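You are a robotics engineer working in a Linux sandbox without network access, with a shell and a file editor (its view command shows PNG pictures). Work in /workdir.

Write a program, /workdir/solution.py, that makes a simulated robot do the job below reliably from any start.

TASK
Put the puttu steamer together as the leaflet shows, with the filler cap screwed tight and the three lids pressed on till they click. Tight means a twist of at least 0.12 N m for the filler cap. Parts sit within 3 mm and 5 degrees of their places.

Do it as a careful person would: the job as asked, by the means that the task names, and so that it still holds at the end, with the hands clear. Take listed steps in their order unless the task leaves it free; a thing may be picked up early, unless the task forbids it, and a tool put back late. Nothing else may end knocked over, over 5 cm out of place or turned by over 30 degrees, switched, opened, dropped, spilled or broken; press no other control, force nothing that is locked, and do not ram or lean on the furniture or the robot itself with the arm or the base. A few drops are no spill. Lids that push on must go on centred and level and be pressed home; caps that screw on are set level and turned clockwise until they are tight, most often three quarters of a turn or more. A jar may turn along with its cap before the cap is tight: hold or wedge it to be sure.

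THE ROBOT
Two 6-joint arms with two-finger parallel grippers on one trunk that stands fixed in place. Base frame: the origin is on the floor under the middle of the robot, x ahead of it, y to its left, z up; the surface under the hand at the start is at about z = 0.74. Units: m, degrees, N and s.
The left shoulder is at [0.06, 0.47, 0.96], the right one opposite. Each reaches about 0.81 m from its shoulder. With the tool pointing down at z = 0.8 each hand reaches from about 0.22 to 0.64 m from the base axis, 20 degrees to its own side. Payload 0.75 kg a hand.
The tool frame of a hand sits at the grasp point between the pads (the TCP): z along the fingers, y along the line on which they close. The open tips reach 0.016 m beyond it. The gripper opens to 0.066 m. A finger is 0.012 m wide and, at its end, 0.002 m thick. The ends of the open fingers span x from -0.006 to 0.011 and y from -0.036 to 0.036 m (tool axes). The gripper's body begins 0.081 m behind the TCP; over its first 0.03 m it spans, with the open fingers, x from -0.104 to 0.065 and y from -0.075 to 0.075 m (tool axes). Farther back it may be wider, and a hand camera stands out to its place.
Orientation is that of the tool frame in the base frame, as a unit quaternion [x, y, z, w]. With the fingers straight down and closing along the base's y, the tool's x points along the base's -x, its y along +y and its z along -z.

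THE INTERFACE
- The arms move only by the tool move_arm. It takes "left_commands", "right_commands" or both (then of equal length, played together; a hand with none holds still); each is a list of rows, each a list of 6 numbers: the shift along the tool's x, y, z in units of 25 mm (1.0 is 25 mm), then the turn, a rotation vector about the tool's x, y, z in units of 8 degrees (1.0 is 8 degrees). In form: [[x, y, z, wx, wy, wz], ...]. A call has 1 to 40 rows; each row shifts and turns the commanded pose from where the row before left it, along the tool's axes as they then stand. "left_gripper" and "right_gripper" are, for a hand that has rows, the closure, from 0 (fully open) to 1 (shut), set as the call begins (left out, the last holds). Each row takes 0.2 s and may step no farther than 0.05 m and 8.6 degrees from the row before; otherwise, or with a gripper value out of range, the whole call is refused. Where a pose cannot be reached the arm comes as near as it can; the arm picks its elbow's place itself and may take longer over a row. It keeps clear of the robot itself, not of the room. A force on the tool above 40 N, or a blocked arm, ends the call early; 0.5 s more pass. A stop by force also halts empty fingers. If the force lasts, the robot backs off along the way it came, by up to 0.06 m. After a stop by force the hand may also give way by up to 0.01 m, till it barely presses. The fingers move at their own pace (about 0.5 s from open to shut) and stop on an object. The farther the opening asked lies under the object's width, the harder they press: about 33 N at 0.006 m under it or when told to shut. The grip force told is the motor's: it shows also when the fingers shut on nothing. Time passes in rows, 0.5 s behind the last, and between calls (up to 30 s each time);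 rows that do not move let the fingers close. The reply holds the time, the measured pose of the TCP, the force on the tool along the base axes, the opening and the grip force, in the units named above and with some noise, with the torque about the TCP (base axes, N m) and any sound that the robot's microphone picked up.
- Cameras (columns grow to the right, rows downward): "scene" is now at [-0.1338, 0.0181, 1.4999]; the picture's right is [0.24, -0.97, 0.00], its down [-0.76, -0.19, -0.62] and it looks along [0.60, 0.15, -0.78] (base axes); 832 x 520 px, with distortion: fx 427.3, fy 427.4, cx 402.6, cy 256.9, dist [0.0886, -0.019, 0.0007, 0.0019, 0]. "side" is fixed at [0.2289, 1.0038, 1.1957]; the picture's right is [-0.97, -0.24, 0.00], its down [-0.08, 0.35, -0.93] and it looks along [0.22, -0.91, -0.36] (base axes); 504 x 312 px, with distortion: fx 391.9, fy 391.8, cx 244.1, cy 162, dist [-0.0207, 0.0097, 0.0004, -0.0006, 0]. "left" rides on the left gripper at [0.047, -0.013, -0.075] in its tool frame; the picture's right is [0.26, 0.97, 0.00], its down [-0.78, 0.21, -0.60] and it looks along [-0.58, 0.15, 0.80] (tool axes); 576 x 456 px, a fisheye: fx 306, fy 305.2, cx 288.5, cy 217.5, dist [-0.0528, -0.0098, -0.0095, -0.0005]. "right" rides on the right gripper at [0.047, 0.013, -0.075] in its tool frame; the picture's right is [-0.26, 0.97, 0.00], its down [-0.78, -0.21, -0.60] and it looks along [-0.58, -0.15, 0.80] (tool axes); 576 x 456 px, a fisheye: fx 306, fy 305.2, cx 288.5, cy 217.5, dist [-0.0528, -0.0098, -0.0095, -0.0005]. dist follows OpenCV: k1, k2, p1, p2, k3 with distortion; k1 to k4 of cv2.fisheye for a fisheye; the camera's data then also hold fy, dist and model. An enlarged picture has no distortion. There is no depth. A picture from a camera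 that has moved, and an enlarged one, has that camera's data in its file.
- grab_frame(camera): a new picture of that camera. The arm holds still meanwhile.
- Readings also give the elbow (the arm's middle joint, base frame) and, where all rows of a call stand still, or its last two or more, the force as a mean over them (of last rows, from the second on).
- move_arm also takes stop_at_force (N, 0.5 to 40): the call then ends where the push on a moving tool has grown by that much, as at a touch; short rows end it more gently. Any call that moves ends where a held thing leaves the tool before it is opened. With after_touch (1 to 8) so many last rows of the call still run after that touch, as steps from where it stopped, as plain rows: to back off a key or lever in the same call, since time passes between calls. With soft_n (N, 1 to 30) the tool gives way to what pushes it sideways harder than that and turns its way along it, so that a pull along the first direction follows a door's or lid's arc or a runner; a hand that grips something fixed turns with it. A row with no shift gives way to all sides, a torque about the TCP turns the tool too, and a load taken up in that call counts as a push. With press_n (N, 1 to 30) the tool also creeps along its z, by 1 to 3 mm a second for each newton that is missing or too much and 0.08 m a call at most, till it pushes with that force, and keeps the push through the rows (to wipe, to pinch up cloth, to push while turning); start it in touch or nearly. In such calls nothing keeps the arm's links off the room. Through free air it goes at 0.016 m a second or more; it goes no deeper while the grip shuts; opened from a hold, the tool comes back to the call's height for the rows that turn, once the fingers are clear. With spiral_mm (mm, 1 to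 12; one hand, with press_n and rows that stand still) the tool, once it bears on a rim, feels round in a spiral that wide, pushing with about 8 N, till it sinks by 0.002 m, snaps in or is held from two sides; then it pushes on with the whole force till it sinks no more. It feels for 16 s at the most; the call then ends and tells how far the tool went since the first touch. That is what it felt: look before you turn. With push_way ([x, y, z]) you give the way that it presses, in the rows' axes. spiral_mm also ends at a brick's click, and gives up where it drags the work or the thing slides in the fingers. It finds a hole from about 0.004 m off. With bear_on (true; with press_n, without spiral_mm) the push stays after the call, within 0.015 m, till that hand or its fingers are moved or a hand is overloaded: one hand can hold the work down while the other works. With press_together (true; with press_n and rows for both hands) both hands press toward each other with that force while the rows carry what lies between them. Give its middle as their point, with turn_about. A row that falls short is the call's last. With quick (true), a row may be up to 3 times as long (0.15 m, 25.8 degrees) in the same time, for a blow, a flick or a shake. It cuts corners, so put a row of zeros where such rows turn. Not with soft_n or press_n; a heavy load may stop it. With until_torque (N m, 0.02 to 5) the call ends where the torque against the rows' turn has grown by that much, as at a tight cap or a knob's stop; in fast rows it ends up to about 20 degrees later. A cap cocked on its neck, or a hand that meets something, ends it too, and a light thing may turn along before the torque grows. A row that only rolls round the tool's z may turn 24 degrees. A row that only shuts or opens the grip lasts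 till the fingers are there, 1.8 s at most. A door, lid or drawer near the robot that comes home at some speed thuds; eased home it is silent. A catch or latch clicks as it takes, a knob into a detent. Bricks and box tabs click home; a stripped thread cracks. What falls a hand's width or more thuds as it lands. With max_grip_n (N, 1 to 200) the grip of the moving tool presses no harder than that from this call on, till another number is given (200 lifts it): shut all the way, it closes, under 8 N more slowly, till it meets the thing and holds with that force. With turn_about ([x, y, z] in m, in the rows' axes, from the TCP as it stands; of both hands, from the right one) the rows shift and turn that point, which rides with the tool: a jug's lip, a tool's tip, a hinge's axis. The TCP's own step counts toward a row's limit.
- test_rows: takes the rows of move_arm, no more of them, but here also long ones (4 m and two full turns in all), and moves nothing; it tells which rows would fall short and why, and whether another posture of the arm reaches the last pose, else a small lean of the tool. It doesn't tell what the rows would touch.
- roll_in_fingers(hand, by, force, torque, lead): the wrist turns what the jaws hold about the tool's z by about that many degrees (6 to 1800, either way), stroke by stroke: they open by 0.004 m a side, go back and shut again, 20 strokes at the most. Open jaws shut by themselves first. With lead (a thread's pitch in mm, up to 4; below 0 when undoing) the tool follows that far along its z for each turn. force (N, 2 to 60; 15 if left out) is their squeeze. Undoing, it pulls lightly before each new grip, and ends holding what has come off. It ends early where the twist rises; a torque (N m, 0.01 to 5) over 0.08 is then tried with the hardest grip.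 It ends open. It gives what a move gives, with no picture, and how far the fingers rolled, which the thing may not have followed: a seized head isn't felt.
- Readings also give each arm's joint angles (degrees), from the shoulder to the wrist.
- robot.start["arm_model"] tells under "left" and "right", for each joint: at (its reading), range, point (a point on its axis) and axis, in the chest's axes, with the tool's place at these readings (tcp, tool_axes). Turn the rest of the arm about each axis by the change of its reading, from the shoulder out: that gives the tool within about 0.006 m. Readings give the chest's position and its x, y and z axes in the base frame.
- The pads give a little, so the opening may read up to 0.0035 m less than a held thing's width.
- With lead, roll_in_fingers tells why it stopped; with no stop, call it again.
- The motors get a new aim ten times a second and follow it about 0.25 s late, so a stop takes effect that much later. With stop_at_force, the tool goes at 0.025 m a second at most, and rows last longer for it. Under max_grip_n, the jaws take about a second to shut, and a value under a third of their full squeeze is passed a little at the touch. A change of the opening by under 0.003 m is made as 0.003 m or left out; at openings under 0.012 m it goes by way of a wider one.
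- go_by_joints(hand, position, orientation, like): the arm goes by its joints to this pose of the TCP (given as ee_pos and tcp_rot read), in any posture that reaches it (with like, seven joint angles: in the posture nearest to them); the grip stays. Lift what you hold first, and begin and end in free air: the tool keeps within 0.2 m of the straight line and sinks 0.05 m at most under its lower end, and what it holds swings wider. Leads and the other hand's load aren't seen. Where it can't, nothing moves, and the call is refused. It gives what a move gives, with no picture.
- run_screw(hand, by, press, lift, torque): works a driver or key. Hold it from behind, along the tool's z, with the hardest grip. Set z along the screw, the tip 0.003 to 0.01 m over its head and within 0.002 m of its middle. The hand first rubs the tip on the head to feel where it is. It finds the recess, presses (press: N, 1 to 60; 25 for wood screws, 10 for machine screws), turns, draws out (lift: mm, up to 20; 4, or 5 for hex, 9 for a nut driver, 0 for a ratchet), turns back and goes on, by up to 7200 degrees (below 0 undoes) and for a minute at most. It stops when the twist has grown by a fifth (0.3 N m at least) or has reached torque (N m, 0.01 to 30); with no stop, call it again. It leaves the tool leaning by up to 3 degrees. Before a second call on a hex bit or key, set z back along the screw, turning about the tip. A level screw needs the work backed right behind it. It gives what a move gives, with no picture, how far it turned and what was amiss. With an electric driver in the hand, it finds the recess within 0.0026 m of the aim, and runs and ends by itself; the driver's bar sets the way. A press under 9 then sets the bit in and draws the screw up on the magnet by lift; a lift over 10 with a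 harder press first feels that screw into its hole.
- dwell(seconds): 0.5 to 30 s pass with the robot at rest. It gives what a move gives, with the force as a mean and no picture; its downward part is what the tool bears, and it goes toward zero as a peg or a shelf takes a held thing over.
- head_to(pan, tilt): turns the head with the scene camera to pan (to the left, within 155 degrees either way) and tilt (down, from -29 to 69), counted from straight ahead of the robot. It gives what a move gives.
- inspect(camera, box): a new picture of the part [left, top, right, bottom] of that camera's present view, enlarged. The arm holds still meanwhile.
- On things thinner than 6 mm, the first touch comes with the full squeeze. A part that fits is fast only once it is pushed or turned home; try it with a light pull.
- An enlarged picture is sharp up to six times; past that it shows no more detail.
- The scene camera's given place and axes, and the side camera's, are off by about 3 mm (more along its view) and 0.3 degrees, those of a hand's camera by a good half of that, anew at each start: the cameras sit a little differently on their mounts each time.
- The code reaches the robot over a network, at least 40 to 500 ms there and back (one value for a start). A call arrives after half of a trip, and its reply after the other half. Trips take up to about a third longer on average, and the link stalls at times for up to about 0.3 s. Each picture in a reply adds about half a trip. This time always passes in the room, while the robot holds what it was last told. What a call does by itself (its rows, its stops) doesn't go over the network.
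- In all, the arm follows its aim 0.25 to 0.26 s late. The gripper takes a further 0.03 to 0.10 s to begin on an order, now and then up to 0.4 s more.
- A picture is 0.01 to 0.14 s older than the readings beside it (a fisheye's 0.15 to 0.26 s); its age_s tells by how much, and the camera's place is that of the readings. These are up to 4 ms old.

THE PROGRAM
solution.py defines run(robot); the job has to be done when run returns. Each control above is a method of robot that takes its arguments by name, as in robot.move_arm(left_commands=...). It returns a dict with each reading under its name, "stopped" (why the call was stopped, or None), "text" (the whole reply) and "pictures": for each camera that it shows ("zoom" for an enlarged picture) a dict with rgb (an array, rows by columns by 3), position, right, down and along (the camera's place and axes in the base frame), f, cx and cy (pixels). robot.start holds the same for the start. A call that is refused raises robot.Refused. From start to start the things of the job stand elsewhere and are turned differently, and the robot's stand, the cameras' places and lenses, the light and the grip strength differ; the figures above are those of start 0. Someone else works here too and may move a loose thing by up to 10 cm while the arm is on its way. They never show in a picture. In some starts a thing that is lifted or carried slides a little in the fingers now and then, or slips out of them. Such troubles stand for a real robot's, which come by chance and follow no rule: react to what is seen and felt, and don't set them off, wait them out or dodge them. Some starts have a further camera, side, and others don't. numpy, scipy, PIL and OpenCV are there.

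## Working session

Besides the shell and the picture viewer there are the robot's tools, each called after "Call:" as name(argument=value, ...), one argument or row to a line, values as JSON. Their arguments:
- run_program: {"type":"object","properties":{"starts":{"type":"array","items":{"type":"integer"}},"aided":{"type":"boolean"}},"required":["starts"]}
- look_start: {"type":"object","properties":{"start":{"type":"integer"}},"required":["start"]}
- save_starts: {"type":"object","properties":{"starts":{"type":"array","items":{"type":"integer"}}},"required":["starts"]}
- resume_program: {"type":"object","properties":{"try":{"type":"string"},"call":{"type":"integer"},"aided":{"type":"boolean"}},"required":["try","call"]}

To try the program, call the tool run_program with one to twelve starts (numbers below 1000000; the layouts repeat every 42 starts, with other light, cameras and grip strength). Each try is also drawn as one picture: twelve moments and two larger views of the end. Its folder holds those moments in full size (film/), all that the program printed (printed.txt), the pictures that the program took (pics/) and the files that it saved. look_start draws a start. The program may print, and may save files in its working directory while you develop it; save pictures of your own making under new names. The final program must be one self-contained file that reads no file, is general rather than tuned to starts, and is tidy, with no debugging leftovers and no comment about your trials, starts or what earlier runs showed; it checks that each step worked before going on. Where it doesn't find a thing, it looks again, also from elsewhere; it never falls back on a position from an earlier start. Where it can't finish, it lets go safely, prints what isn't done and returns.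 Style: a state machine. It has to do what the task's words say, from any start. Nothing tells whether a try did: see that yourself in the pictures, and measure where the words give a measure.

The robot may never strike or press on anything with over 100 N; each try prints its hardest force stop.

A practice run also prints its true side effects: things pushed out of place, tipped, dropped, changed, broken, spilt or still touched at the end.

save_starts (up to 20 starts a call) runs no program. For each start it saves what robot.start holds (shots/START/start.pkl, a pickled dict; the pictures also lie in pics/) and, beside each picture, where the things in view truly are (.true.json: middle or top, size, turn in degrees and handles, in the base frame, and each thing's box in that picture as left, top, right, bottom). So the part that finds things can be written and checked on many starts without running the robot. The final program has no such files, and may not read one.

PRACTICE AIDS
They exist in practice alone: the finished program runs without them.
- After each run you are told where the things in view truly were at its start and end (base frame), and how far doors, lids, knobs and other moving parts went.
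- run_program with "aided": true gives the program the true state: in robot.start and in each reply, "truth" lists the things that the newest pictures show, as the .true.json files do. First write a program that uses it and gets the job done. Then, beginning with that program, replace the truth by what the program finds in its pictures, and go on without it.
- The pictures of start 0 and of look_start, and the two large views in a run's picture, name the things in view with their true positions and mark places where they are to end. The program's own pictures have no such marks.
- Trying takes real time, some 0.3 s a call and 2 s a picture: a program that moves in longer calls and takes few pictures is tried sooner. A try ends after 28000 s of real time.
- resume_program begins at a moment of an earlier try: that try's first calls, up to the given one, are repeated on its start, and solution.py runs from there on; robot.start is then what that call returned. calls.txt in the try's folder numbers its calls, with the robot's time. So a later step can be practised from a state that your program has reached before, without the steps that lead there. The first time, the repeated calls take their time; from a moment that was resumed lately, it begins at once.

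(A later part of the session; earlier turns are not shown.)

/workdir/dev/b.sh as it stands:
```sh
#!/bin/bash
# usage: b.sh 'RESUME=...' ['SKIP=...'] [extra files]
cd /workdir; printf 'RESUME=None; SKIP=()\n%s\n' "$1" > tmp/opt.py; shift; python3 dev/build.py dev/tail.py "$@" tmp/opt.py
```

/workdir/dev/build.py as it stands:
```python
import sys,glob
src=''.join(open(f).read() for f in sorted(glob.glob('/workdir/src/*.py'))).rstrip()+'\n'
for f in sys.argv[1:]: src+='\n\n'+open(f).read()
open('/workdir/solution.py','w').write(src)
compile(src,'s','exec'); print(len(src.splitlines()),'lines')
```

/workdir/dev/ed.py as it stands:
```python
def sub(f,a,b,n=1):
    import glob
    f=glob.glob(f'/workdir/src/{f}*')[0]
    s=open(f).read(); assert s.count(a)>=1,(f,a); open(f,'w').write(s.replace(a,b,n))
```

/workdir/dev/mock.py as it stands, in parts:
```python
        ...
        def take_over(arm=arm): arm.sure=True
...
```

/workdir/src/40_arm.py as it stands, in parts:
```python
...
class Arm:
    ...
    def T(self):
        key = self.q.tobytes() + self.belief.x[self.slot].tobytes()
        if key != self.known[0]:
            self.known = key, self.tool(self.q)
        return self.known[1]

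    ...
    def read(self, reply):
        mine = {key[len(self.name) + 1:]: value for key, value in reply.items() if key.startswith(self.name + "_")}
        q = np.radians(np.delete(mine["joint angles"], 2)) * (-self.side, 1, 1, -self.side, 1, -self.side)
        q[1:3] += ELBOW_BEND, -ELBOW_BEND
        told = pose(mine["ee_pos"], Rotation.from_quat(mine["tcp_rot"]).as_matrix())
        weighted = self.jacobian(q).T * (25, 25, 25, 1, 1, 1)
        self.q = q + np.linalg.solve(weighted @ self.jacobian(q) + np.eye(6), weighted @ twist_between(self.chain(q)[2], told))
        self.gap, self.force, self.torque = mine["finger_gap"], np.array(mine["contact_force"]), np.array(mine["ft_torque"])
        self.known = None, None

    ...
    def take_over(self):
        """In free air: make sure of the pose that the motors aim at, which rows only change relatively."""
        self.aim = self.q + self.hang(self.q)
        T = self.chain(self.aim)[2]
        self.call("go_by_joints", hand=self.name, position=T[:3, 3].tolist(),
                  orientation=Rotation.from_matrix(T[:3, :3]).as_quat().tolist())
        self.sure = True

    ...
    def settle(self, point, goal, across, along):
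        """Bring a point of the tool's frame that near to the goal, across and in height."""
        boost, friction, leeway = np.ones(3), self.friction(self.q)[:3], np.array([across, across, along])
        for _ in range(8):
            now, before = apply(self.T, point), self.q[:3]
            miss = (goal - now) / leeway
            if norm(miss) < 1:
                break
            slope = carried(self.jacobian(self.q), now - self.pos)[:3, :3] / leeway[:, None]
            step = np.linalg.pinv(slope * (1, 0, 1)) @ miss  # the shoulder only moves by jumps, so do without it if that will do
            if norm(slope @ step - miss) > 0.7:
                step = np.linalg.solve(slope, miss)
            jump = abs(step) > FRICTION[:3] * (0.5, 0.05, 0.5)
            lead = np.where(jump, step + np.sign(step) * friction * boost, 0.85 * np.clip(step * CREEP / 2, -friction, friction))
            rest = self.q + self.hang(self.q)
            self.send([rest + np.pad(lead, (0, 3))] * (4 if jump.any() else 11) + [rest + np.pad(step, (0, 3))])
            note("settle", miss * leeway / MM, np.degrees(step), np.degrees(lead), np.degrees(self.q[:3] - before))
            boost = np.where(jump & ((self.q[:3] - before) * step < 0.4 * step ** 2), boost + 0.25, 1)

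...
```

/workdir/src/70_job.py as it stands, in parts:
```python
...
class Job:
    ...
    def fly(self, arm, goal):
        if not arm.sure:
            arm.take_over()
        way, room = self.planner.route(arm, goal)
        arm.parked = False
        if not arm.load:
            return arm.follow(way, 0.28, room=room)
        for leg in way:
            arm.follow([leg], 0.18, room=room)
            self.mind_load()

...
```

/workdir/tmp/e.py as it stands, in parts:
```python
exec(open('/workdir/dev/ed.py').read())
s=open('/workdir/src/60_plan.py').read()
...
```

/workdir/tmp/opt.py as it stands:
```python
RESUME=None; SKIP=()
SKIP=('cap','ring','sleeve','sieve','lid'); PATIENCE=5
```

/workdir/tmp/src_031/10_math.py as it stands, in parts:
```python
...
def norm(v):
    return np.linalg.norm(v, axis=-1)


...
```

```bash
cd /workdir; cat > dev/drift.py <<'E'
import sys,re,numpy as np
import matplotlib; matplotlib.use('Agg')
E
python3 -c "import matplotlib" 2>&1; python3 - <<'E'
import glob,re
import numpy as np
np.set_printoptions(precision=2,suppress=True,linewidth=200)
for s in (75,74):
    L=open(f'/workdir/runs/031_start{s}/log.txt').read().splitlines(); arm=None; last=None
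    for l in L:
        if ' state ' in l:
            w=l.split(); st=' '.join(w[3:6]); arm='left' if ' left ' in l else 'right'
        if 'STOPPED' in l: print(l[:130])
        if ' followed ' in l and st.startswith('grasp') and ' 0.045 ' in l:
            v=[np.array([float(x) for x in g.split()]) for g in re.findall(r'\[([^\]]*)\]',l)]
            print(l[:12],st,arm,v[0].round(0),'err',v[1],'bias',v[5])
E
```

```text
Traceback (most recent call last):
  File "<string>", line 1, in <module>
    import matplotlib
ModuleNotFoundError: No module named 'matplotlib'
  34   56.0  grasp [('plate', 0)] left [-26.  46.  86.  -4.  29.  16.] err [-0.06 -0.13  0.22 -0.01 -0.18  0.01] bias [ 0.06  0.06 -0.3   0.06  0.    0.02]
  53   93.6  grasp [('cap', 0)] left [-59.  47.  87.  19.  36. 131.] err [ 0.03  0.05  0.03  0.1  -0.09 -0.07] bias [ 0.08 -0.03 -0.35  0.02  0.04  0.06]
 101  200.8 STOPPED stopped in row 17 (left hand): the torque grew by the amount asked; the commanded pose is now the measured one
 115  224.4  grasp [('ring', 0)] left [  6.  32. 119. -16.  47. -28.] err [-0.07  0.    0.1   0.09 -0.05 -0.36] bias [ 0.08 -0.04 -0.32  0.01  0.04  0.04]
 136  276.6  grasp [('ring', 1)] left [-24.  28. 123. -17.  29. -84.] err [-0.15 -0.08  0.19  0.09 -0.01  0.  ] bias [-0.01  0.06 -0.35  0.01  0.01 -0.13]
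 208  436.7  grasp [('ring', 2)] left [ -51.   37.  104.    3.   40. -120.] err [ 0.03 -0.03  0.24 -0.08 -0.11 -0.04] bias [-0.07  0.31 -0.88  0.06  0.23 -0.03]
 232  485.9  grasp [('ring', 2)] left [-45.  46.  62.   3.  73. -80.] err [-0.03 -0.09  0.11 -0.05 -0.    0.11] bias [-0.1   0.43 -0.94  0.05  0.24 -0.01]
 259  545.4  grasp [('tube', 0)] right [  36.   60.   40.  -20.   58. -138.] err [ 0.05 -0.47  0.33 -0.25 -0.27  0.16] bias [-0.1  -0.08 -0.21  0.   -0.05  0.06]
 272  578.7  grasp [('tube', 0)] left [ -57.   33.   89.  -11.   30. -155.] err [ 0.17 -0.13  0.33  0.07 -0.13 -0.06] bias [-0.15  0.46 -0.89  0.08  0.02 -0.13]
 291  620.4  grasp [('tube', 1)] right [  26.   49.   60.  -12.   43. -158.] err [ 0.15 -0.21  0.38  0.09 -0.22 -0.22] bias [-0.09 -0.09 -0.45 -0.19  0.21  0.16]
 305  655.1  grasp [('tube', 1)] left [ -57.   33.   89.  -11.   30. -154.] err [ 0.02  0.17  0.05  0.13  0.16 -0.29] bias [-0.17  0.35 -0.81  0.06  0.04 -0.19]
 322  691.6  grasp [('tube', 2)] right [-3. 60. 48. 47. 81. 74.] err [ 0.    0.03  0.22  0.2  -0.32 -0.14] bias [-0.1  -0.13 -0.43 -0.19  0.11  0.2 ]
 335  734.4  grasp [('tube', 2)] left [-39.  44.  70. -10.  94. -25.] err [-0.04 -0.02  0.11 -0.21  0.    0.21] bias [-0.19  0.41 -0.86 -0.07  0.08 -0.23]
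 351  771.5  grasp [('sleeve', 0)] left [-68.  53.  75.  24.  25. 147.] err [ 0.07  0.1  -0.29 -0.44  0.13  0.54] bias [-0.12  0.52 -1.09 -0.11  0.17 -0.18]
 386  852.1  grasp [('sleeve', 1)] right [ 52.  56.  67. -26.  76. -49.] err [ 0.   -0.04  0.02 -0.05  0.01  0.03] bias [-0.08 -0.15 -0.38 -0.16  0.02  0.19]
 399  888.6  grasp [('sleeve', 1)] left [-67.  52.  77.  32.  28. 130.] err [ 0.24 -0.09 -0.09 -0.19  0.09  0.23] bias [-0.33  0.48 -1.09 -0.17  0.25 -0.17]
 428  951.5  grasp [('sleeve', 2)] right [ 34.  69.  41.  -7.  99. -16.] err [ 0.07 -0.11  0.01  0.06 -0.08  0.05] bias [-0.06 -0.15 -0.27 -0.11 -0.06  0.15]
 441  991.6  grasp [('sleeve', 2)] left [-67.  52.  77.  32.  28. 131.] err [ 0.15 -0.03  0.01 -0.12  0.19  0.15] bias [-0.27  0.55 -1.19 -0.13  0.34 -0.14]
 464 1044.7  grasp [('sieve', 0)] left [  7.  39.  90. -31.  85. -38.] err [-0.04 -0.26  0.88 -0.25 -0.58  0.05] bias [-0.28  0.27 -0.87 -0.    0.14 -0.27]
 488 1096.4  grasp [('sieve', 1)] left [ -3.  53.  60. -16. 101. -29.] err [ 0.   -0.33  0.77 -0.37 -0.33 -0.01] bias [-0.34  0.28 -0.85  0.07 -0.04 -0.43]
 511 1150.2  grasp [('sieve', 2)] left [  -5.   30.   97.  -15.   26. -149.] err [-0.16 -0.36  0.63  0.69 -0.15 -0.64] bias [-0.43  0.4  -0.9   0.1   0.09 -0.6 ]
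 532 1200.6  grasp [('lid', 0)] left [ -64.   72.   39.  -10.   42. -155.] err [ 0.35  0.37 -0.91  0.05  0.6   0.09] bias [-0.44  0.51 -1.05  0.2   0.3  -0.59]
 571 1273.3  grasp [('lid', 1)] right [ 34.  40.  99.  -6.  62. -13.] err [ 0.01 -0.02 -0.01 -0.08  0.12 -0.2 ] bias [-0.05  0.03 -0.53 -0.08  0.11  0.15]
 585 1310.3  grasp [('lid', 1)] left [-68.  58.  66.  21.  29. 150.] err [ 0.45  0.13 -0.34 -0.23  0.2   0.37] bias [-0.47  0.52 -1.22  0.18  0.33 -0.62]
 616 1369.4  grasp [('lid', 2)] right [ 22.  48.  83. -10.  69. -24.] err [-0.    0.09 -0.09 -0.07 -0.01 -0.1 ] bias [-0.05 -0.1  -0.42 -0.08  0.15  0.11]
 630 1406.0  grasp [('lid', 2)] left [-66.  60.  60.  11.  42. 161.] err [ 0.35  0.19 -0.62 -0.17  0.35  0.52] bias [-0.51  0.6  -1.38 -0.09  0.49 -0.28]
  34   59.6  grasp [('plate', 0)] left [-20.  51.  74.  -1.  56. -79.] err [ 0.12 -0.05  0.27 -0.03 -0.42  0.14] bias [-0.03  0.05 -0.43  0.    0.11 -0.09]
  53   98.4  grasp [('cap', 0)] left [-54.  43.  95.   7.  29. 158.] err [ 0.07 -0.05  0.56  0.27 -0.32 -0.26] bias [ 0.04 -0.07 -0.4  -0.08 -0.    0.03]
 105  212.0 STOPPED stopped in row 19 (left hand): the torque grew by the amount asked; the commanded pose is now the measured one
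 125  238.6  grasp [('ring', 0)] left [-19.  28. 122.  17.  35.  54.] err [-0.11 -0.06  0.11  0.19 -0.38 -0.22] bias [ 0.   -0.07 -0.13 -0.04  0.02 -0.05]
 143  279.5  grasp [('ring', 1)] left [-28.  35. 108. -11.  45. 138.] err [ 0.13  0.07 -0.07 -0.16  0.03  0.22] bias [-0.05 -0.1  -0.05 -0.03 -0.01 -0.07]
 161  321.3  grasp [('ring', 2)] left [-43.  38. 103.  -0.  41. -66.] err [ 0.12 -0.08  0.06 -0.05  0.22  0.06] bias [-0.05 -0.15 -0.1  -0.1  -0.07  0.04]
 180  364.8  grasp [('tube', 0)] right [ 29.  57.  46.  20.  49. 142.] err [ 0.11  0.39 -0.65 -0.27  0.28  0.31] bias [ 0.09  0.2  -0.52 -0.03 -0.06  0.02]
 183  372.3 STOPPED stopped in row 7 (right hand): the held thing left the tool; the commanded pose is now the measured one
 199  396.4  grasp [('tube', 0)] right [  41.   54.   52.  -13.   44. -151.] err [-0.09  0.15 -0.22  0.27  0.21 -0.12] bias [ 0.1   0.16 -0.47 -0.17 -0.06  0.11]
 212  430.6  grasp [('tube', 0)] left [ -52.   32.   90.  -17.   30. -153.] err [ 0.39  0.21 -0.32 -0.34  0.28  0.79] bias [ 0.04  0.06 -0.31 -0.2   0.07  0.08]
 239  486.9  grasp [('tube', 1)] right [  32.   43.   72.  -16.   36. -146.] err [ 0.04  0.4  -0.56  0.4   0.48 -0.54] bias [-0.01 -0.16 -0.01 -0.04 -0.34  0.05]
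 252  519.0  grasp [('tube', 1)] left [-59.  33.  90.  19.  31. 143.] err [ 0.45 -0.05 -0.07 -0.69  0.17  0.94] bias [-0.01  0.45 -0.74 -0.21  0.11  0.02]
 283  577.5  grasp [('tube', 2)] right [  19.   40.   77.  -15.   33. -148.] err [ 0.12  0.3  -0.47  0.25  0.24 -0.32] bias [ 0.04  0.03 -0.12 -0.01 -0.3   0.17]
 297  612.8  grasp [('tube', 2)] left [-60.  32.  90.  20.  31. 143.] err [ 0.39 -0.15  0.44 -0.12 -0.23  0.14] bias [ 0.11  0.57 -1.05 -0.26  0.08  0.19]
 319  664.9  grasp [('sleeve', 0)] right [  49.   59.   60.  -23.   49. -107.] err [ 0.1   0.47 -0.85  0.22  0.5  -0.04] bias [-0.03  0.35 -0.57  0.05 -0.1  -0.01]
 333  703.4  grasp [('sleeve', 0)] left [-60.  46.  85.  21.  32. 130.] err [ 0.3   0.16  0.2  -0.05  0.    0.15] bias [ 0.02  0.41 -0.85 -0.23 -0.07  0.17]
 365  773.8  grasp [('sleeve', 1)] right [ 43.  70.  40. -16.  92. -34.] err [ 0.14  0.26 -0.2  -0.08  0.04  0.02] bias [ 0.01  0.33 -0.52  0.06 -0.05  0.04]
 378  813.2  grasp [('sleeve', 1)] left [-61.  47.  83.  25.  37. 117.] err [ 0.61  1.4   0.2  -0.56  0.13 -1.15] bias [-0.05  0.4  -0.87 -0.23 -0.14  0.09]
 392  838.9  grasp [('sleeve', 1)] left [-62.  49.  78.  28.  46.  96.] err [ 0.3   0.19 -0.36  0.13 -0.05 -0.02] bias [-0.03  0.59 -0.69 -0.28 -0.11  0.02]
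 420  900.6  grasp [('sleeve', 2)] right [ 25.  63.  54. -10.  88. -21.] err [ 0.1   0.3  -0.59 -0.02  0.16  0.1 ] bias [ 0.11  0.35 -0.52  0.12 -0.02  0.17]
 434  941.2  grasp [('sleeve', 2)] left [-64.  52.  73.  27.  53.  87.] err [ 0.52  0.05 -0.43  0.01  0.16  0.49] bias [-0.1   0.46 -0.49 -0.27 -0.35 -0.01]
 471 1018.3  grasp [('sieve', 0)] left [-10.  42.  81.  12.  95.  14.] err [-0.15 -0.03 -0.04  0.16  0.03 -0.32] bias [-0.05  0.55 -0.77 -0.34 -0.09  0.15]
 495 1069.5  grasp [('sieve', 1)] left [-12.  51.  63.  22.  98.  32.] err [ 0.1   0.23 -0.35  0.05  0.11  0.01] bias [-0.03  0.67 -1.05 -0.3   0.04  0.01]
 521 1127.0  grasp [('sieve', 2)] left [ -5.  38.  84.  16.  31. 150.] err [-0.14 -0.09  0.08  0.2   0.15 -0.36] bias [ 0.05  0.9  -1.43 -0.36  0.23  0.24]
 561 1205.1  grasp [('lid', 0)] left [-62.  59.  62.   6.  41. 161.] err [ 0.07  0.14 -0.01 -0.14  0.03  0.2 ] bias [ 0.16  0.56 -1.26 -0.39  0.24  0.39]
 585 1251.7  grasp [('lid', 1)] left [-67.  74.  33.  12.  45. 153.] err [ 0.16  0.05 -0.17  0.09  0.38  0.06] bias [ 0.16  0.62 -1.53 -0.52  0.54  0.47]
 618 1313.4  grasp [('lid', 2)] right [ 32.  38. 104.  -6.  55. -13.] err [-0.13  0.1  -0.04  0.06 -0.26 -0.11] bias [ 0.26  0.45 -0.67  0.07  0.15  0.15]
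 632 1349.2  grasp [('lid', 2)] left [-62.  58.  63.   7.  41. 160.] err [ 0.1   0.24 -0.39  0.25  0.43 -0.29] bias [ 0.02  0.33 -1.23 -0.45  0.33  0.42]
```

```bash
cd /workdir; rm dev/drift.py; grep -h -B1 -A1 go_by runs/031_start7[457]/calls.txt | cut -c1-220 | head -50
```

```text
1 0.8 s go_by_joints
2 4.9 s move_arm
3 5.7 s go_by_joints
4 9.1 s move_arm
--
121 227.6 s inspect
122 231.4 s go_by_joints
123 235.3 s move_arm
--
186 377.2 s move_arm
187 378.0 s go_by_joints
188 382.0 s move_arm
--
1 0.8 s go_by_joints
2 4.7 s move_arm
3 5.4 s go_by_joints
4 8.6 s move_arm
--
111 210.3 s inspect
112 214.4 s go_by_joints
113 221.2 s move_arm
--
1 1.4 s go_by_joints
2 4.7 s move_arm
3 5.7 s go_by_joints
4 9.8 s move_arm
--
103 216.5 s inspect
104 221.0 s go_by_joints
105 226.5 s move_arm
```

```bash
cd /workdir; python3 - <<'E'
exec(open('dev/ed.py').read())
sub('40','''        self.gap, self.force, self.torque = mine["finger_gap"], np.array(mine["contact_force"]), np.array(mine["ft_torque"])
''','''        self.joints, self.gap = list(mine["joint angles"]), mine["finger_gap"]
        self.force, self.torque = np.array(mine["contact_force"]), np.array(mine["ft_torque"])
''')
sub('40','''                  orientation=Rotation.from_matrix(T[:3, :3]).as_quat().tolist())''','''                  orientation=Rotation.from_matrix(T[:3, :3]).as_quat().tolist(), like=self.joints)''')
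sub('40','''            if norm(miss) < 1:
                break''','''            if norm(miss) < 1 or boost.max() > 1.75:  # there, or held up by something
                break''')
sub('70','''        if not arm.sure:
            arm.take_over()''','''        if not (arm.sure and arm.load):
            arm.take_over()''')
E
grep -n "\.force" src/*.py | grep -v note; python3 dev/mock.py 0.1 0 1; dev/b.sh "PATIENCE=9; SKIP=('ring','tube','sleeve','sieve','lid')"
```

```text
src/40_arm.py:132:        self.force, self.torque = np.array(mine["contact_force"]), np.array(mine["ft_torque"])
src/70_job.py:117:        arm.shut(grip.force)
0 264 states {'recover': 16, 'review': 11, 'set_down': 1} 16 troubles: The steamer is put together. cpu 58s sim 965s 
1 288 states {'recover': 13, 'review': 9, 'set_down': 1} 13 troubles: The steamer is put together. cpu 49s sim 1047s 
2096 lines
```

```bash
cd /workdir; dev/b.sh "PATIENCE=9"; rm -rf tmp/src_035; cp -r src tmp/src_035; df -h /workdir | tail -1
```

```text
2096 lines
/dev/vda        252G  6.7G   75G   9% /
```

Call:
run_program(
  starts=[84,85,89,91,92,93,94,95,96,97,98,99],
)

```text
start 84: the program ran to its end; ended at 1184 s after 548 calls; force stops 0; side effects: none; picture: runs/035_start84/film.png
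truly, at the start (base frame, m): puttu pot middle [0.442, 0.128, 0.794], turned 90.0 degrees; nozzle plate middle [0.467, 0.346, 0.774], turned -75.0 degrees; sealing ring middle [0.294, 0.418, 0.755], turned 90.0 degrees; puttu tube middle [0.553, -0.045, 0.827], turned -80.0 degrees; coir sleeve middle [0.407, -0.032, 0.777], turned 90.0 degrees; stemmed sieve middle [0.538, 0.524, 0.814], turned -74.0 degrees; sealing ring middle [0.306, 0.328, 0.755], turned 175.0 degrees; puttu tube middle [0.517, -0.127, 0.827], turned 90.0 degrees; coir sleeve middle [0.426, -0.13, 0.777], turned -176.0 degrees; stemmed sieve middle [0.444, 0.538, 0.814], turned 5.0 degrees; sealing ring middle [0.294, 0.238, 0.755], turned 90.0 degrees; puttu tube middle [0.53, -0.276, 0.827], turned 45.0 degrees; coir sleeve middle [0.428, -0.265, 0.777], turned -129.0 degrees; stemmed sieve middle [0.301, 0.5, 0.814], turned 70.0 degrees; filler cap middle [0.286, 0.167, 0.759], turned 113.0 degrees; tube lid middle [0.287, 0.014, 0.765], turned 64.0 degrees
truly, at the end (base frame, m): puttu pot middle [0.441, 0.129, 0.794], turned 90.0 degrees; nozzle plate middle [0.44, 0.13, 0.852], turned -80.0 degrees; sealing ring middle [0.492, 0.14, 0.843], turned 50.0 degrees; puttu tube middle [0.492, 0.14, 0.922], turned -69.0 degrees; coir sleeve middle [0.491, 0.14, 0.917], turned 101.0 degrees; stemmed sieve middle [0.407, 0.17, 0.922], turned -63.0 degrees; sealing ring middle [0.422, 0.082, 0.843], turned 154.0 degrees; puttu tube middle [0.423, 0.081, 0.922], turned 129.0 degrees; coir sleeve middle [0.424, 0.08, 0.917], turned -96.0 degrees; stemmed sieve middle [0.423, 0.08, 0.922], turned 45.0 degrees; sealing ring middle [0.406, 0.17, 0.843], turned 106.0 degrees; puttu tube middle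 [0.407, 0.17, 0.922], turned 115.0 degrees; coir sleeve middle [0.408, 0.169, 0.917], turned -159.0 degrees; stemmed sieve middle [0.493, 0.14, 0.922], turned 130.0 degrees; filler cap middle [0.44, 0.13, 0.873], turned -145.0 degrees; tube lid middle [0.492, 0.14, 1.003], turned -167.0 degrees
check: the ring doesn't sit in its place
The steamer is put together.
todo [] 0 wall 2529

start 85: the program ran to its end; ended at 1189 s after 540 calls; force stops 0; side effects: none; picture: runs/035_start85/film.png
truly, at the start (base frame, m): puttu pot middle [0.492, 0.178, 0.794], turned 90.0 degrees; nozzle plate middle [0.498, 0.393, 0.774], turned 87.0 degrees; sealing ring middle [0.324, 0.481, 0.755], turned 113.0 degrees; puttu tube middle [0.611, 0.023, 0.827], turned 82.0 degrees; coir sleeve middle [0.457, 0.018, 0.777], turned 90.0 degrees; stemmed sieve middle [0.523, 0.554, 0.814], turned 96.0 degrees; sealing ring middle [0.344, 0.378, 0.755], turned 90.0 degrees; puttu tube middle [0.599, -0.062, 0.827], turned 91.0 degrees; coir sleeve middle [0.469, -0.056, 0.777], turned 87.0 degrees; stemmed sieve middle [0.454, 0.526, 0.814], turned 118.0 degrees; sealing ring middle [0.315, 0.29, 0.755], turned 8.0 degrees; puttu tube middle [0.578, -0.227, 0.827], turned -154.0 degrees; coir sleeve middle [0.415, -0.209, 0.777], turned -39.0 degrees; stemmed sieve middle [0.384, 0.564, 0.814], turned -169.0 degrees; filler cap middle [0.303, 0.165, 0.759], turned -95.0 degrees; tube lid middle [0.352, 0.018, 0.765], turned 90.0 degrees
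truly, at the end (base frame, m): puttu pot middle [0.487, 0.181, 0.794], turned 89.0 degrees; nozzle plate middle [0.485, 0.182, 0.852], turned 49.0 degrees; sealing ring middle [0.535, 0.198, 0.843], turned 79.0 degrees; puttu tube middle [0.534, 0.198, 0.922], turned 101.0 degrees; coir sleeve middle [0.474, 0.13, 0.917], turned 99.0 degrees; stemmed sieve middle [0.447, 0.217, 0.922], turned -9.0 degrees; sealing ring middle [0.474, 0.131, 0.843], turned 80.0 degrees; puttu tube middle [0.474, 0.13, 0.922], turned 49.0 degrees; coir sleeve middle [0.535, 0.198, 0.917], turned 55.0 degrees; stemmed sieve middle [0.475, 0.131, 0.922], turned -43.0 degrees; sealing ring middle [0.446, 0.216, 0.843], turned 13.0 degrees; puttu tube middle [0.447, 0.217, 0.922], turned -135.0 degrees; coir sleeve middle [0.448, 0.217, 0.917], turned 9.0 degrees; stemmed sieve middle [0.533, 0.197, 0.922], turned -102.0 degrees; filler cap middle [0.485, 0.182, 0.873], turned 3.0 degrees; tube lid middle [0.534, 0.198, 1.003], turned 118.0 degrees
enter: the tube doesn't go in
The steamer is put together.
todo [] 0 wall 2497

start 89: the program ran to its end; ended at 1323 s after 656 calls; force stops 0; side effects: none; picture: runs/035_start89/film.png
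truly, at the start (base frame, m): puttu pot middle [0.487, 0.11, 0.794], turned 92.0 degrees; nozzle plate middle [0.505, 0.328, 0.774], turned -73.0 degrees; sealing ring middle [0.383, 0.506, 0.755], turned -11.0 degrees; puttu tube middle [0.621, -0.053, 0.827], turned 5.0 degrees; coir sleeve middle [0.491, -0.057, 0.777], turned -43.0 degrees; stemmed sieve middle [0.55, 0.487, 0.814], turned 92.0 degrees; sealing ring middle [0.332, 0.305, 0.755], turned 92.0 degrees; puttu tube middle [0.562, -0.152, 0.827], turned 47.0 degrees; coir sleeve middle [0.449, -0.154, 0.777], turned -20.0 degrees; stemmed sieve middle [0.334, 0.393, 0.814], turned 179.0 degrees; sealing ring middle [0.299, 0.229, 0.755], turned 174.0 degrees; puttu tube middle [0.548, -0.263, 0.827], turned 48.0 degrees; coir sleeve middle [0.463, -0.241, 0.777], turned 92.0 degrees; stemmed sieve middle [0.309, 0.498, 0.814], turned 171.0 degrees; filler cap middle [0.362, 0.112, 0.759], turned 65.0 degrees; tube lid middle [0.318, -0.007, 0.765], turned -135.0 degrees
truly, at the end (base frame, m): puttu pot middle [0.485, 0.109, 0.794], turned 93.0 degrees; nozzle plate middle [0.484, 0.109, 0.852], turned -79.0 degrees; sealing ring middle [0.466, 0.06, 0.843], turned 12.0 degrees; puttu tube middle [0.535, 0.12, 0.922], turned 61.0 degrees; coir sleeve middle [0.536, 0.119, 0.917], turned 117.0 degrees; stemmed sieve middle [0.451, 0.148, 0.922], turned 62.0 degrees; sealing ring middle [0.535, 0.12, 0.843], turned -11.0 degrees; puttu tube middle [0.467, 0.06, 0.922], turned 88.0 degrees; coir sleeve middle [0.468, 0.059, 0.917], turned 20.0 degrees; stemmed sieve middle [0.468, 0.06, 0.922], turned 30.0 degrees; sealing ring middle [0.451, 0.149, 0.843], turned 172.0 degrees; puttu tube middle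 [0.451, 0.148, 0.922], turned 7.0 degrees; coir sleeve middle [0.452, 0.149, 0.917], turned 163.0 degrees; stemmed sieve middle [0.537, 0.119, 0.922], turned 1.0 degrees; filler cap middle [0.484, 0.109, 0.873], turned 13.0 degrees; tube lid middle [0.535, 0.12, 1.003], turned -104.0 degrees
The steamer is put together.
todo [] 0 wall 2663

start 91: the program ran to its end; ended at 1170 s after 567 calls; force stops 0; side effects: none; picture: runs/035_start91/film.png
truly, at the start (base frame, m): puttu pot middle [0.492, 0.178, 0.794], turned 90.0 degrees; nozzle plate middle [0.517, 0.396, 0.774], turned -75.0 degrees; sealing ring middle [0.336, 0.561, 0.755], turned 159.0 degrees; puttu tube middle [0.62, 0.012, 0.827], turned -66.0 degrees; coir sleeve middle [0.457, 0.018, 0.777], turned 90.0 degrees; stemmed sieve middle [0.604, 0.539, 0.814], turned -5.0 degrees; sealing ring middle [0.313, 0.426, 0.755], turned -151.0 degrees; puttu tube middle [0.567, -0.077, 0.827], turned 90.0 degrees; coir sleeve middle [0.457, -0.077, 0.777], turned 90.0 degrees; stemmed sieve middle [0.487, 0.553, 0.814], turned 90.0 degrees; sealing ring middle [0.334, 0.254, 0.755], turned 111.0 degrees; puttu tube middle [0.588, -0.221, 0.827], turned -122.0 degrees; coir sleeve middle [0.457, -0.172, 0.777], turned 90.0 degrees; stemmed sieve middle [0.407, 0.553, 0.814], turned 90.0 degrees; filler cap middle [0.363, 0.171, 0.759], turned -143.0 degrees; tube lid middle [0.339, 0.08, 0.765], turned -108.0 degrees
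truly, at the end (base frame, m): puttu pot middle [0.486, 0.179, 0.794], turned 88.0 degrees; nozzle plate middle [0.485, 0.178, 0.852], turned -79.0 degrees; sealing ring middle [0.468, 0.129, 0.843], turned 18.0 degrees; puttu tube middle [0.535, 0.189, 0.922], turned -54.0 degrees; coir sleeve middle [0.535, 0.188, 0.917], turned 92.0 degrees; stemmed sieve middle [0.452, 0.218, 0.922], turned -47.0 degrees; sealing ring middle [0.535, 0.189, 0.843], turned 168.0 degrees; puttu tube middle [0.468, 0.13, 0.922], turned 137.0 degrees; coir sleeve middle [0.468, 0.129, 0.917], turned 162.0 degrees; stemmed sieve middle [0.468, 0.13, 0.922], turned -58.0 degrees; sealing ring middle [0.45, 0.218, 0.843], turned 43.0 degrees; puttu tube middle [0.451, 0.217, 0.922], turned -51.0 degrees; coir sleeve middle [0.45, 0.217, 0.917], turned 142.0 degrees; stemmed sieve middle [0.536, 0.19, 0.922], turned -60.0 degrees; filler cap middle [0.485, 0.178, 0.873], turned -46.0 degrees; tube lid middle [0.535, 0.189, 1.003], turned -157.0 degrees
grasp: the fingers closed to 0 mm on the ring
grasp: the left arm was stopped: stopped in row 6 (left hand): the held thing left the tool; the commanded pose is now the measured one
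The steamer is put together.
todo [] 0 wall 2454

start 92: the program ran to its end; ended at 2453 s after 1207 calls; force stops 0; side effects: none; picture: runs/035_start92/film.png
truly, at the start (base frame, m): puttu pot middle [0.542, 0.228, 0.794], turned 90.0 degrees; nozzle plate middle [0.548, 0.44, 0.774], turned -169.0 degrees; sealing ring middle [0.394, 0.518, 0.755], turned 90.0 degrees; puttu tube middle [0.617, 0.068, 0.827], turned 90.0 degrees; coir sleeve middle [0.483, 0.087, 0.777], turned -4.0 degrees; stemmed sieve middle [0.617, 0.603, 0.814], turned 90.0 degrees; sealing ring middle [0.394, 0.428, 0.755], turned 90.0 degrees; puttu tube middle [0.578, -0.007, 0.827], turned 91.0 degrees; coir sleeve middle [0.507, -0.027, 0.777], turned 90.0 degrees; stemmed sieve middle [0.537, 0.603, 0.814], turned 90.0 degrees; sealing ring middle [0.4, 0.296, 0.755], turned -93.0 degrees; puttu tube middle [0.652, -0.163, 0.827], turned -57.0 degrees; coir sleeve middle [0.501, -0.15, 0.777], turned -146.0 degrees; stemmed sieve middle [0.417, 0.593, 0.814], turned -139.0 degrees; filler cap middle [0.343, 0.154, 0.759], turned 62.0 degrees; tube lid middle [0.372, 0.074, 0.765], turned 101.0 degrees
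truly, at the end (base frame, m): puttu pot middle [0.539, 0.228, 0.794], turned 87.0 degrees; nozzle plate middle [0.538, 0.227, 0.852], turned 165.0 degrees; sealing ring middle [0.525, 0.176, 0.843], turned 55.0 degrees; puttu tube middle [0.724, 0.046, 0.769], turned 36.0 degrees; coir sleeve middle [0.483, 0.087, 0.777], turned -4.0 degrees; stemmed sieve middle [0.617, 0.603, 0.814], turned 90.0 degrees; sealing ring middle [0.588, 0.239, 0.843], turned 76.0 degrees; puttu tube middle [0.588, 0.24, 0.922], turned 106.0 degrees; coir sleeve middle [0.507, -0.027, 0.777], turned 90.0 degrees; stemmed sieve middle [0.537, 0.603, 0.814], turned 90.0 degrees; sealing ring middle [0.5, 0.264, 0.843], turned -71.0 degrees; puttu tube middle [0.524, 0.176, 0.922], turned -94.0 degrees; coir sleeve middle [0.501, -0.15, 0.777], turned -146.0 degrees; stemmed sieve middle [0.417, 0.593, 0.814], turned -139.0 degrees; filler cap middle [0.538, 0.227, 0.873], turned 168.0 degrees; tube lid middle [0.372, 0.074, 0.765], turned 101.0 degrees
check: the ring doesn't sit in its place
carry: the left arm was stopped: stopped in row 7 (left hand): the held thing left the tool; the commanded pose is now the measured one
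choose: no tube is to be seen
choose: no tube is to be seen
choose: no tube is to be seen
choose: no tube is to be seen
choose: no tube is to be seen
choose: no tube is to be seen
choose: no tube is to be seen
choose: no tube is to be seen
choose: no tube is to be seen
choose: no tube is to be seen
Not done: tube 3, sleeve 1, sleeve 2, sleeve 3, sieve 1, sieve 2, sieve 3, lid 1, lid 2, lid 3
todo [('tube', 2)] 10 wall 3856

start 93: the program ran to its end; ended at 1170 s after 523 calls; force stops 0; side effects: none; picture: runs/035_start93/film.png
truly, at the start (base frame, m): puttu pot middle [0.493, 0.181, 0.794], turned 90.0 degrees; nozzle plate middle [0.519, 0.399, 0.774], turned -75.0 degrees; sealing ring middle [0.327, 0.502, 0.755], turned 130.0 degrees; puttu tube middle [0.568, 0.02, 0.827], turned 90.0 degrees; coir sleeve middle [0.458, 0.021, 0.777], turned 90.0 degrees; stemmed sieve middle [0.588, 0.576, 0.814], turned -142.0 degrees; sealing ring middle [0.346, 0.381, 0.755], turned 90.0 degrees; puttu tube middle [0.589, -0.074, 0.827], turned -77.0 degrees; coir sleeve middle [0.348, 0.157, 0.777], turned -175.0 degrees; stemmed sieve middle [0.489, 0.556, 0.814], turned 90.0 degrees; sealing ring middle [0.345, 0.291, 0.755], turned 90.0 degrees; puttu tube middle [0.589, -0.195, 0.827], turned 179.0 degrees; coir sleeve middle [0.433, -0.214, 0.777], turned -83.0 degrees; stemmed sieve middle [0.314, 0.587, 0.814], turned -122.0 degrees; filler cap middle [0.296, 0.093, 0.759], turned -36.0 degrees; tube lid middle [0.473, -0.091, 0.765], turned -126.0 degrees
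truly, at the end (base frame, m): puttu pot middle [0.483, 0.177, 0.794], turned 93.0 degrees; nozzle plate middle [0.481, 0.176, 0.852], turned -68.0 degrees; sealing ring middle [0.53, 0.196, 0.843], turned 62.0 degrees; puttu tube middle [0.53, 0.195, 0.922], turned 105.0 degrees; coir sleeve middle [0.53, 0.195, 0.917], turned 93.0 degrees; stemmed sieve middle [0.569, 0.453, 0.814], turned -142.0 degrees; sealing ring middle [0.474, 0.125, 0.843], turned 61.0 degrees; puttu tube middle [0.474, 0.125, 0.922], turned -35.0 degrees; coir sleeve middle [0.83, 0.051, 0.77], turned -171.0 degrees; stemmed sieve middle [0.489, 0.556, 0.814], turned 90.0 degrees; sealing ring middle [0.44, 0.208, 0.843], turned 65.0 degrees; puttu tube middle [0.44, 0.208, 0.922], turned -119.0 degrees; coir sleeve middle [0.475, 0.124, 0.917], turned 68.0 degrees; stemmed sieve middle [0.314, 0.587, 0.814], turned -122.0 degrees; filler cap middle [0.481, 0.176, 0.873], turned 132.0 degrees; tube lid middle [0.473, -0.091, 0.765], turned -126.0 degrees
check: the ring doesn't sit in its place
carry: the left arm was stopped: stopped in row 5 (left hand): the held thing left the tool; the commanded pose is now the measured one
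check: the sleeve is not seen in its place
choose: no way to bring a sleeve to its place
approach: something has been moved
choose: no way to bring a sleeve to its place
choose: no way to bring a sleeve to its place
approach: the sieve is not where it was
choose: no way to bring a sleeve to its place
approach: the sieve is not where it was
choose: no way to bring a sleeve to its place
choose: no way to bring a sleeve to its place
choose: no way to bring a sleeve to its place
Not done: sleeve 3, sieve 1, sieve 2, sieve 3, lid 1, lid 2, lid 3
todo [('sleeve', 2)] 7 wall 2325

start 94: the program ran to its end; ended at 1224 s after 593 calls; force stops 0; side effects: none; picture: runs/035_start94/film.png
truly, at the start (base frame, m): puttu pot middle [0.493, 0.067, 0.794], turned 91.0 degrees; nozzle plate middle [0.515, 0.285, 0.774], turned -74.0 degrees; sealing ring middle [0.341, 0.355, 0.755], turned 91.0 degrees; puttu tube middle [0.548, -0.095, 0.827], turned 16.0 degrees; coir sleeve middle [0.46, -0.093, 0.777], turned 91.0 degrees; stemmed sieve middle [0.587, 0.439, 0.814], turned 99.0 degrees; sealing ring middle [0.342, 0.265, 0.755], turned 91.0 degrees; puttu tube middle [0.607, -0.174, 0.827], turned -176.0 degrees; coir sleeve middle [0.519, -0.197, 0.777], turned -4.0 degrees; stemmed sieve middle [0.482, 0.442, 0.814], turned 91.0 degrees; sealing ring middle [0.343, 0.175, 0.755], turned 91.0 degrees; puttu tube middle [0.552, -0.283, 0.827], turned -98.0 degrees; coir sleeve middle [0.456, -0.32, 0.777], turned 10.0 degrees; stemmed sieve middle [0.32, 0.427, 0.814], turned -130.0 degrees; filler cap middle [0.339, 0.02, 0.759], turned -56.0 degrees; tube lid middle [0.347, -0.105, 0.765], turned 148.0 degrees
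truly, at the end (base frame, m): puttu pot middle [0.47, 0.082, 0.794], turned 86.0 degrees; nozzle plate middle [0.471, 0.082, 0.852], turned -84.0 degrees; sealing ring middle [0.522, 0.088, 0.843], turned -4.0 degrees; puttu tube middle [0.523, 0.086, 0.922], turned 33.0 degrees; coir sleeve middle [0.522, 0.086, 0.917], turned 67.0 degrees; stemmed sieve middle [0.44, 0.124, 0.922], turned 66.0 degrees; sealing ring middle [0.449, 0.034, 0.843], turned 171.0 degrees; puttu tube middle [0.45, 0.034, 0.922], turned -139.0 degrees; coir sleeve middle [0.451, 0.034, 0.917], turned 23.0 degrees; stemmed sieve middle [0.45, 0.035, 0.922], turned 167.0 degrees; sealing ring middle [0.439, 0.123, 0.843], turned 105.0 degrees; puttu tube middle [0.44, 0.123, 0.922], turned -30.0 degrees; coir sleeve middle [0.441, 0.123, 0.917], turned 117.0 degrees; stemmed sieve middle [0.522, 0.085, 0.922], turned 66.0 degrees; filler cap middle [0.471, 0.082, 0.873], turned -24.0 degrees; tube lid middle [0.523, 0.086, 1.003], turned 174.0 degrees
The steamer is put together.
todo [] 0 wall 2511

start 95: the program ran to its end; ended at 1206 s after 510 calls; force stops 0; side effects: none; picture: runs/035_start95/film.png
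truly, at the start (base frame, m): puttu pot middle [0.492, 0.178, 0.794], turned 90.0 degrees; nozzle plate middle [0.514, 0.412, 0.774], turned 171.0 degrees; sealing ring middle [0.327, 0.429, 0.755], turned 59.0 degrees; puttu tube middle [0.567, 0.018, 0.827], turned 90.0 degrees; coir sleeve middle [0.457, 0.018, 0.777], turned 90.0 degrees; stemmed sieve middle [0.59, 0.573, 0.814], turned -58.0 degrees; sealing ring middle [0.322, 0.291, 0.755], turned -14.0 degrees; puttu tube middle [0.608, -0.064, 0.827], turned 23.0 degrees; coir sleeve middle [0.479, -0.082, 0.777], turned 86.0 degrees; stemmed sieve middle [0.472, 0.573, 0.814], turned -31.0 degrees; sealing ring middle [0.339, 0.106, 0.755], turned -91.0 degrees; puttu tube middle [0.602, -0.16, 0.827], turned -51.0 degrees; coir sleeve middle [0.436, -0.186, 0.777], turned -11.0 degrees; stemmed sieve middle [0.376, 0.587, 0.814], turned 74.0 degrees; filler cap middle [0.321, 0.208, 0.759], turned -159.0 degrees; tube lid middle [0.352, 0.018, 0.765], turned 90.0 degrees
truly, at the end (base frame, m): puttu pot middle [0.486, 0.179, 0.794], turned 87.0 degrees; nozzle plate middle [0.485, 0.179, 0.852], turned 165.0 degrees; sealing ring middle [0.536, 0.193, 0.843], turned 19.0 degrees; puttu tube middle [0.536, 0.193, 0.922], turned 106.0 degrees; coir sleeve middle [0.536, 0.193, 0.917], turned 96.0 degrees; stemmed sieve middle [0.449, 0.215, 0.922], turned -103.0 degrees; sealing ring middle [0.471, 0.128, 0.843], turned -55.0 degrees; puttu tube middle [0.471, 0.13, 0.922], turned 178.0 degrees; coir sleeve middle [0.472, 0.129, 0.917], turned 160.0 degrees; stemmed sieve middle [0.472, 0.129, 0.922], turned 24.0 degrees; sealing ring middle [0.449, 0.215, 0.843], turned -38.0 degrees; puttu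 tube middle [0.449, 0.216, 0.922], turned 74.0 degrees; coir sleeve middle [0.45, 0.217, 0.917], turned 73.0 degrees; stemmed sieve middle [0.535, 0.193, 0.922], turned 139.0 degrees; filler cap middle [0.485, 0.179, 0.873], turned 40.0 degrees; tube lid middle [0.536, 0.193, 1.003], turned 115.0 degrees
The steamer is put together.
todo [] 0 wall 2433

start 96: the program ran to its end; ended at 1012 s after 510 calls; force stops 0; side effects: none; picture: runs/035_start96/film.png
truly, at the start (base frame, m): puttu pot middle [0.492, 0.178, 0.794], turned 90.0 degrees; nozzle plate middle [0.517, 0.396, 0.774], turned -75.0 degrees; sealing ring middle [0.344, 0.468, 0.755], turned 90.0 degrees; puttu tube middle [0.543, 0.017, 0.827], turned 93.0 degrees; coir sleeve middle [0.457, 0.018, 0.777], turned 90.0 degrees; stemmed sieve middle [0.543, 0.568, 0.814], turned -156.0 degrees; sealing ring middle [0.344, 0.378, 0.755], turned 90.0 degrees; puttu tube middle [0.559, -0.085, 0.827], turned 149.0 degrees; coir sleeve middle [0.438, -0.066, 0.777], turned -79.0 degrees; stemmed sieve middle [0.46, 0.569, 0.814], turned -49.0 degrees; sealing ring middle [0.33, 0.216, 0.755], turned -116.0 degrees; puttu tube middle [0.569, -0.189, 0.827], turned -171.0 degrees; coir sleeve middle [0.474, -0.18, 0.777], turned -148.0 degrees; stemmed sieve middle [0.387, 0.579, 0.814], turned 170.0 degrees; filler cap middle [0.317, 0.116, 0.759], turned 20.0 degrees; tube lid middle [0.337, 0.027, 0.765], turned -180.0 degrees
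truly, at the end (base frame, m): puttu pot middle [0.489, 0.178, 0.794], turned 87.0 degrees; nozzle plate middle [0.49, 0.179, 0.852], turned -75.0 degrees; sealing ring middle [0.539, 0.192, 0.843], turned 60.0 degrees; puttu tube middle [0.54, 0.192, 0.922], turned 108.0 degrees; coir sleeve middle [0.477, 0.128, 0.917], turned 94.0 degrees; stemmed sieve middle [0.454, 0.217, 0.922], turned 149.0 degrees; sealing ring middle [0.475, 0.13, 0.843], turned 74.0 degrees; puttu tube middle [0.476, 0.129, 0.922], turned -177.0 degrees; coir sleeve middle [0.54, 0.191, 0.917], turned -95.0 degrees; stemmed sieve middle [0.476, 0.128, 0.922], turned 15.0 degrees; sealing ring middle [0.453, 0.217, 0.843], turned -113.0 degrees; puttu tube middle [0.454, 0.217, 0.922], turned -115.0 degrees; coir sleeve middle [0.454, 0.218, 0.917], turned -152.0 degrees; stemmed sieve middle [0.539, 0.192, 0.922], turned -126.0 degrees; filler cap middle [0.49, 0.179, 0.873], turned 116.0 degrees; tube lid middle [0.54, 0.192, 1.003], turned -166.0 degrees
The steamer is put together.
todo [] 0 wall 2193

start 97: the program ran to its end; ended at 1124 s after 532 calls; force stops 0; side effects: none; picture: runs/035_start97/film.png
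truly, at the start (base frame, m): puttu pot middle [0.492, 0.176, 0.794], turned 89.0 degrees; nozzle plate middle [0.52, 0.394, 0.774], turned -76.0 degrees; sealing ring middle [0.325, 0.513, 0.755], turned 46.0 degrees; puttu tube middle [0.526, 0.012, 0.827], turned -24.0 degrees; coir sleeve middle [0.309, -0.096, 0.777], turned -95.0 degrees; stemmed sieve middle [0.572, 0.55, 0.814], turned 89.0 degrees; sealing ring middle [0.346, 0.378, 0.755], turned 89.0 degrees; puttu tube middle [0.652, -0.093, 0.815], turned -139.0 degrees; coir sleeve middle [0.454, -0.078, 0.777], turned 89.0 degrees; stemmed sieve middle [0.492, 0.551, 0.814], turned 89.0 degrees; sealing ring middle [0.327, 0.296, 0.755], turned -51.0 degrees; puttu tube middle [0.597, -0.18, 0.827], turned 0.0 degrees; coir sleeve middle [0.461, -0.196, 0.777], turned 46.0 degrees; stemmed sieve middle [0.412, 0.552, 0.814], turned 89.0 degrees; filler cap middle [0.296, 0.104, 0.759], turned -104.0 degrees; tube lid middle [0.356, -0.004, 0.765], turned -135.0 degrees
truly, at the end (base frame, m): puttu pot middle [0.486, 0.182, 0.794], turned 90.0 degrees; nozzle plate middle [0.484, 0.181, 0.852], turned -71.0 degrees; sealing ring middle [0.534, 0.198, 0.843], turned 11.0 degrees; puttu tube middle [0.534, 0.198, 0.922], turned -17.0 degrees; coir sleeve middle [0.534, 0.197, 0.917], turned -107.0 degrees; stemmed sieve middle [0.447, 0.216, 0.922], turned 38.0 degrees; sealing ring middle [0.474, 0.131, 0.843], turned 76.0 degrees; puttu tube middle [0.473, 0.13, 0.922], turned -131.0 degrees; coir sleeve middle [0.474, 0.13, 0.917], turned 158.0 degrees; stemmed sieve middle [0.473, 0.132, 0.922], turned 148.0 degrees; sealing ring middle [0.445, 0.215, 0.843], turned -42.0 degrees; puttu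 tube middle [0.446, 0.216, 0.922], turned 40.0 degrees; coir sleeve middle [0.447, 0.215, 0.917], turned 116.0 degrees; stemmed sieve middle [0.533, 0.197, 0.922], turned 167.0 degrees; filler cap middle [0.484, 0.181, 0.873], turned 17.0 degrees; tube lid middle [0.473, 0.13, 1.003], turned -128.0 degrees
The steamer is put together.
todo [] 0 wall 2420

start 98: the program ran to its end; ended at 1036 s after 524 calls; force stops 0; side effects: none; picture: runs/035_start98/film.png
truly, at the start (base frame, m): puttu pot middle [0.488, 0.184, 0.794], turned 90.0 degrees; nozzle plate middle [0.512, 0.402, 0.774], turned -75.0 degrees; sealing ring middle [0.338, 0.473, 0.755], turned 90.0 degrees; puttu tube middle [0.652, -0.089, 0.815], turned 48.0 degrees; coir sleeve middle [0.498, 0.026, 0.777], turned 12.0 degrees; stemmed sieve middle [0.597, 0.547, 0.814], turned -177.0 degrees; sealing ring middle [0.308, 0.368, 0.755], turned -163.0 degrees; puttu tube middle [0.614, 0.026, 0.827], turned -37.0 degrees; coir sleeve middle [0.455, -0.072, 0.777], turned 90.0 degrees; stemmed sieve middle [0.527, 0.547, 0.814], turned 166.0 degrees; sealing ring middle [0.335, 0.252, 0.755], turned -72.0 degrees; puttu tube middle [0.559, -0.215, 0.827], turned 82.0 degrees; coir sleeve middle [0.443, -0.217, 0.777], turned 75.0 degrees; stemmed sieve middle [0.332, 0.56, 0.814], turned 115.0 degrees; filler cap middle [0.301, 0.144, 0.759], turned 30.0 degrees; tube lid middle [0.345, 0.004, 0.765], turned -88.0 degrees
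truly, at the end (base frame, m): puttu pot middle [0.486, 0.182, 0.794], turned 84.0 degrees; nozzle plate middle [0.487, 0.182, 0.852], turned -83.0 degrees; sealing ring middle [0.466, 0.134, 0.843], turned 66.0 degrees; puttu tube middle [0.466, 0.135, 0.922], turned 43.0 degrees; coir sleeve middle [0.466, 0.134, 0.917], turned 40.0 degrees; stemmed sieve middle [0.456, 0.223, 0.922], turned 150.0 degrees; sealing ring middle [0.538, 0.188, 0.843], turned 170.0 degrees; puttu tube middle [0.539, 0.189, 0.922], turned -31.0 degrees; coir sleeve middle [0.539, 0.189, 0.917], turned 138.0 degrees; stemmed sieve middle [0.466, 0.135, 0.922], turned 123.0 degrees; sealing ring middle [0.456, 0.224, 0.843], turned -64.0 degrees; puttu tube middle [0.456, 0.223, 0.922], turned 149.0 degrees; coir sleeve middle [0.457, 0.225, 0.917], turned 171.0 degrees; stemmed sieve middle [0.539, 0.189, 0.922], turned -58.0 degrees; filler cap middle [0.487, 0.182, 0.873], turned 122.0 degrees; tube lid middle [0.539, 0.189, 1.003], turned -51.0 degrees
The steamer is put together.
todo [] 0 wall 2215

start 99: the program ran to its end; ended at 1125 s after 536 calls; force stops 0; side effects: none; picture: runs/035_start99/film.png
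truly, at the start (base frame, m): puttu pot middle [0.494, 0.183, 0.794], turned 90.0 degrees; nozzle plate middle [0.493, 0.392, 0.774], turned -10.0 degrees; sealing ring middle [0.33, 0.553, 0.755], turned -78.0 degrees; puttu tube middle [0.583, 0.011, 0.827], turned -96.0 degrees; coir sleeve middle [0.458, -0.003, 0.777], turned 11.0 degrees; stemmed sieve middle [0.594, 0.584, 0.814], turned 152.0 degrees; sealing ring middle [0.328, 0.37, 0.755], turned 54.0 degrees; puttu tube middle [0.569, -0.071, 0.827], turned 90.0 degrees; coir sleeve middle [0.486, -0.103, 0.777], turned -144.0 degrees; stemmed sieve middle [0.522, 0.568, 0.814], turned -174.0 degrees; sealing ring middle [0.323, 0.28, 0.755], turned -68.0 degrees; puttu tube middle [0.582, -0.196, 0.827], turned 151.0 degrees; coir sleeve middle [0.472, -0.221, 0.777], turned -47.0 degrees; stemmed sieve middle [0.31, 0.463, 0.814], turned 97.0 degrees; filler cap middle [0.334, 0.213, 0.759], turned -140.0 degrees; tube lid middle [0.332, 0.065, 0.765], turned 18.0 degrees
truly, at the end (base frame, m): puttu pot middle [0.486, 0.185, 0.794], turned 84.0 degrees; nozzle plate middle [0.488, 0.185, 0.852], turned -57.0 degrees; sealing ring middle [0.491, 0.133, 0.843], turned -119.0 degrees; puttu tube middle [0.491, 0.134, 0.922], turned -93.0 degrees; coir sleeve middle [0.49, 0.133, 0.917], turned 65.0 degrees; stemmed sieve middle [0.443, 0.209, 0.922], turned 115.0 degrees; sealing ring middle [0.531, 0.214, 0.843], turned 54.0 degrees; puttu tube middle [0.531, 0.213, 0.922], turned 138.0 degrees; coir sleeve middle [0.532, 0.213, 0.917], turned 176.0 degrees; stemmed sieve middle [0.532, 0.213, 0.922], turned -130.0 degrees; sealing ring middle [0.441, 0.209, 0.843], turned -68.0 degrees; puttu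 tube middle [0.441, 0.209, 0.922], turned -156.0 degrees; coir sleeve middle [0.442, 0.209, 0.917], turned -65.0 degrees; stemmed sieve middle [0.491, 0.133, 0.922], turned 177.0 degrees; filler cap middle [0.488, 0.185, 0.873], turned -38.0 degrees; tube lid middle [0.491, 0.134, 1.003], turned 140.0 degrees
approach: the sleeve is not where it was
The steamer is put together.
todo [] 0 wall 2346
```

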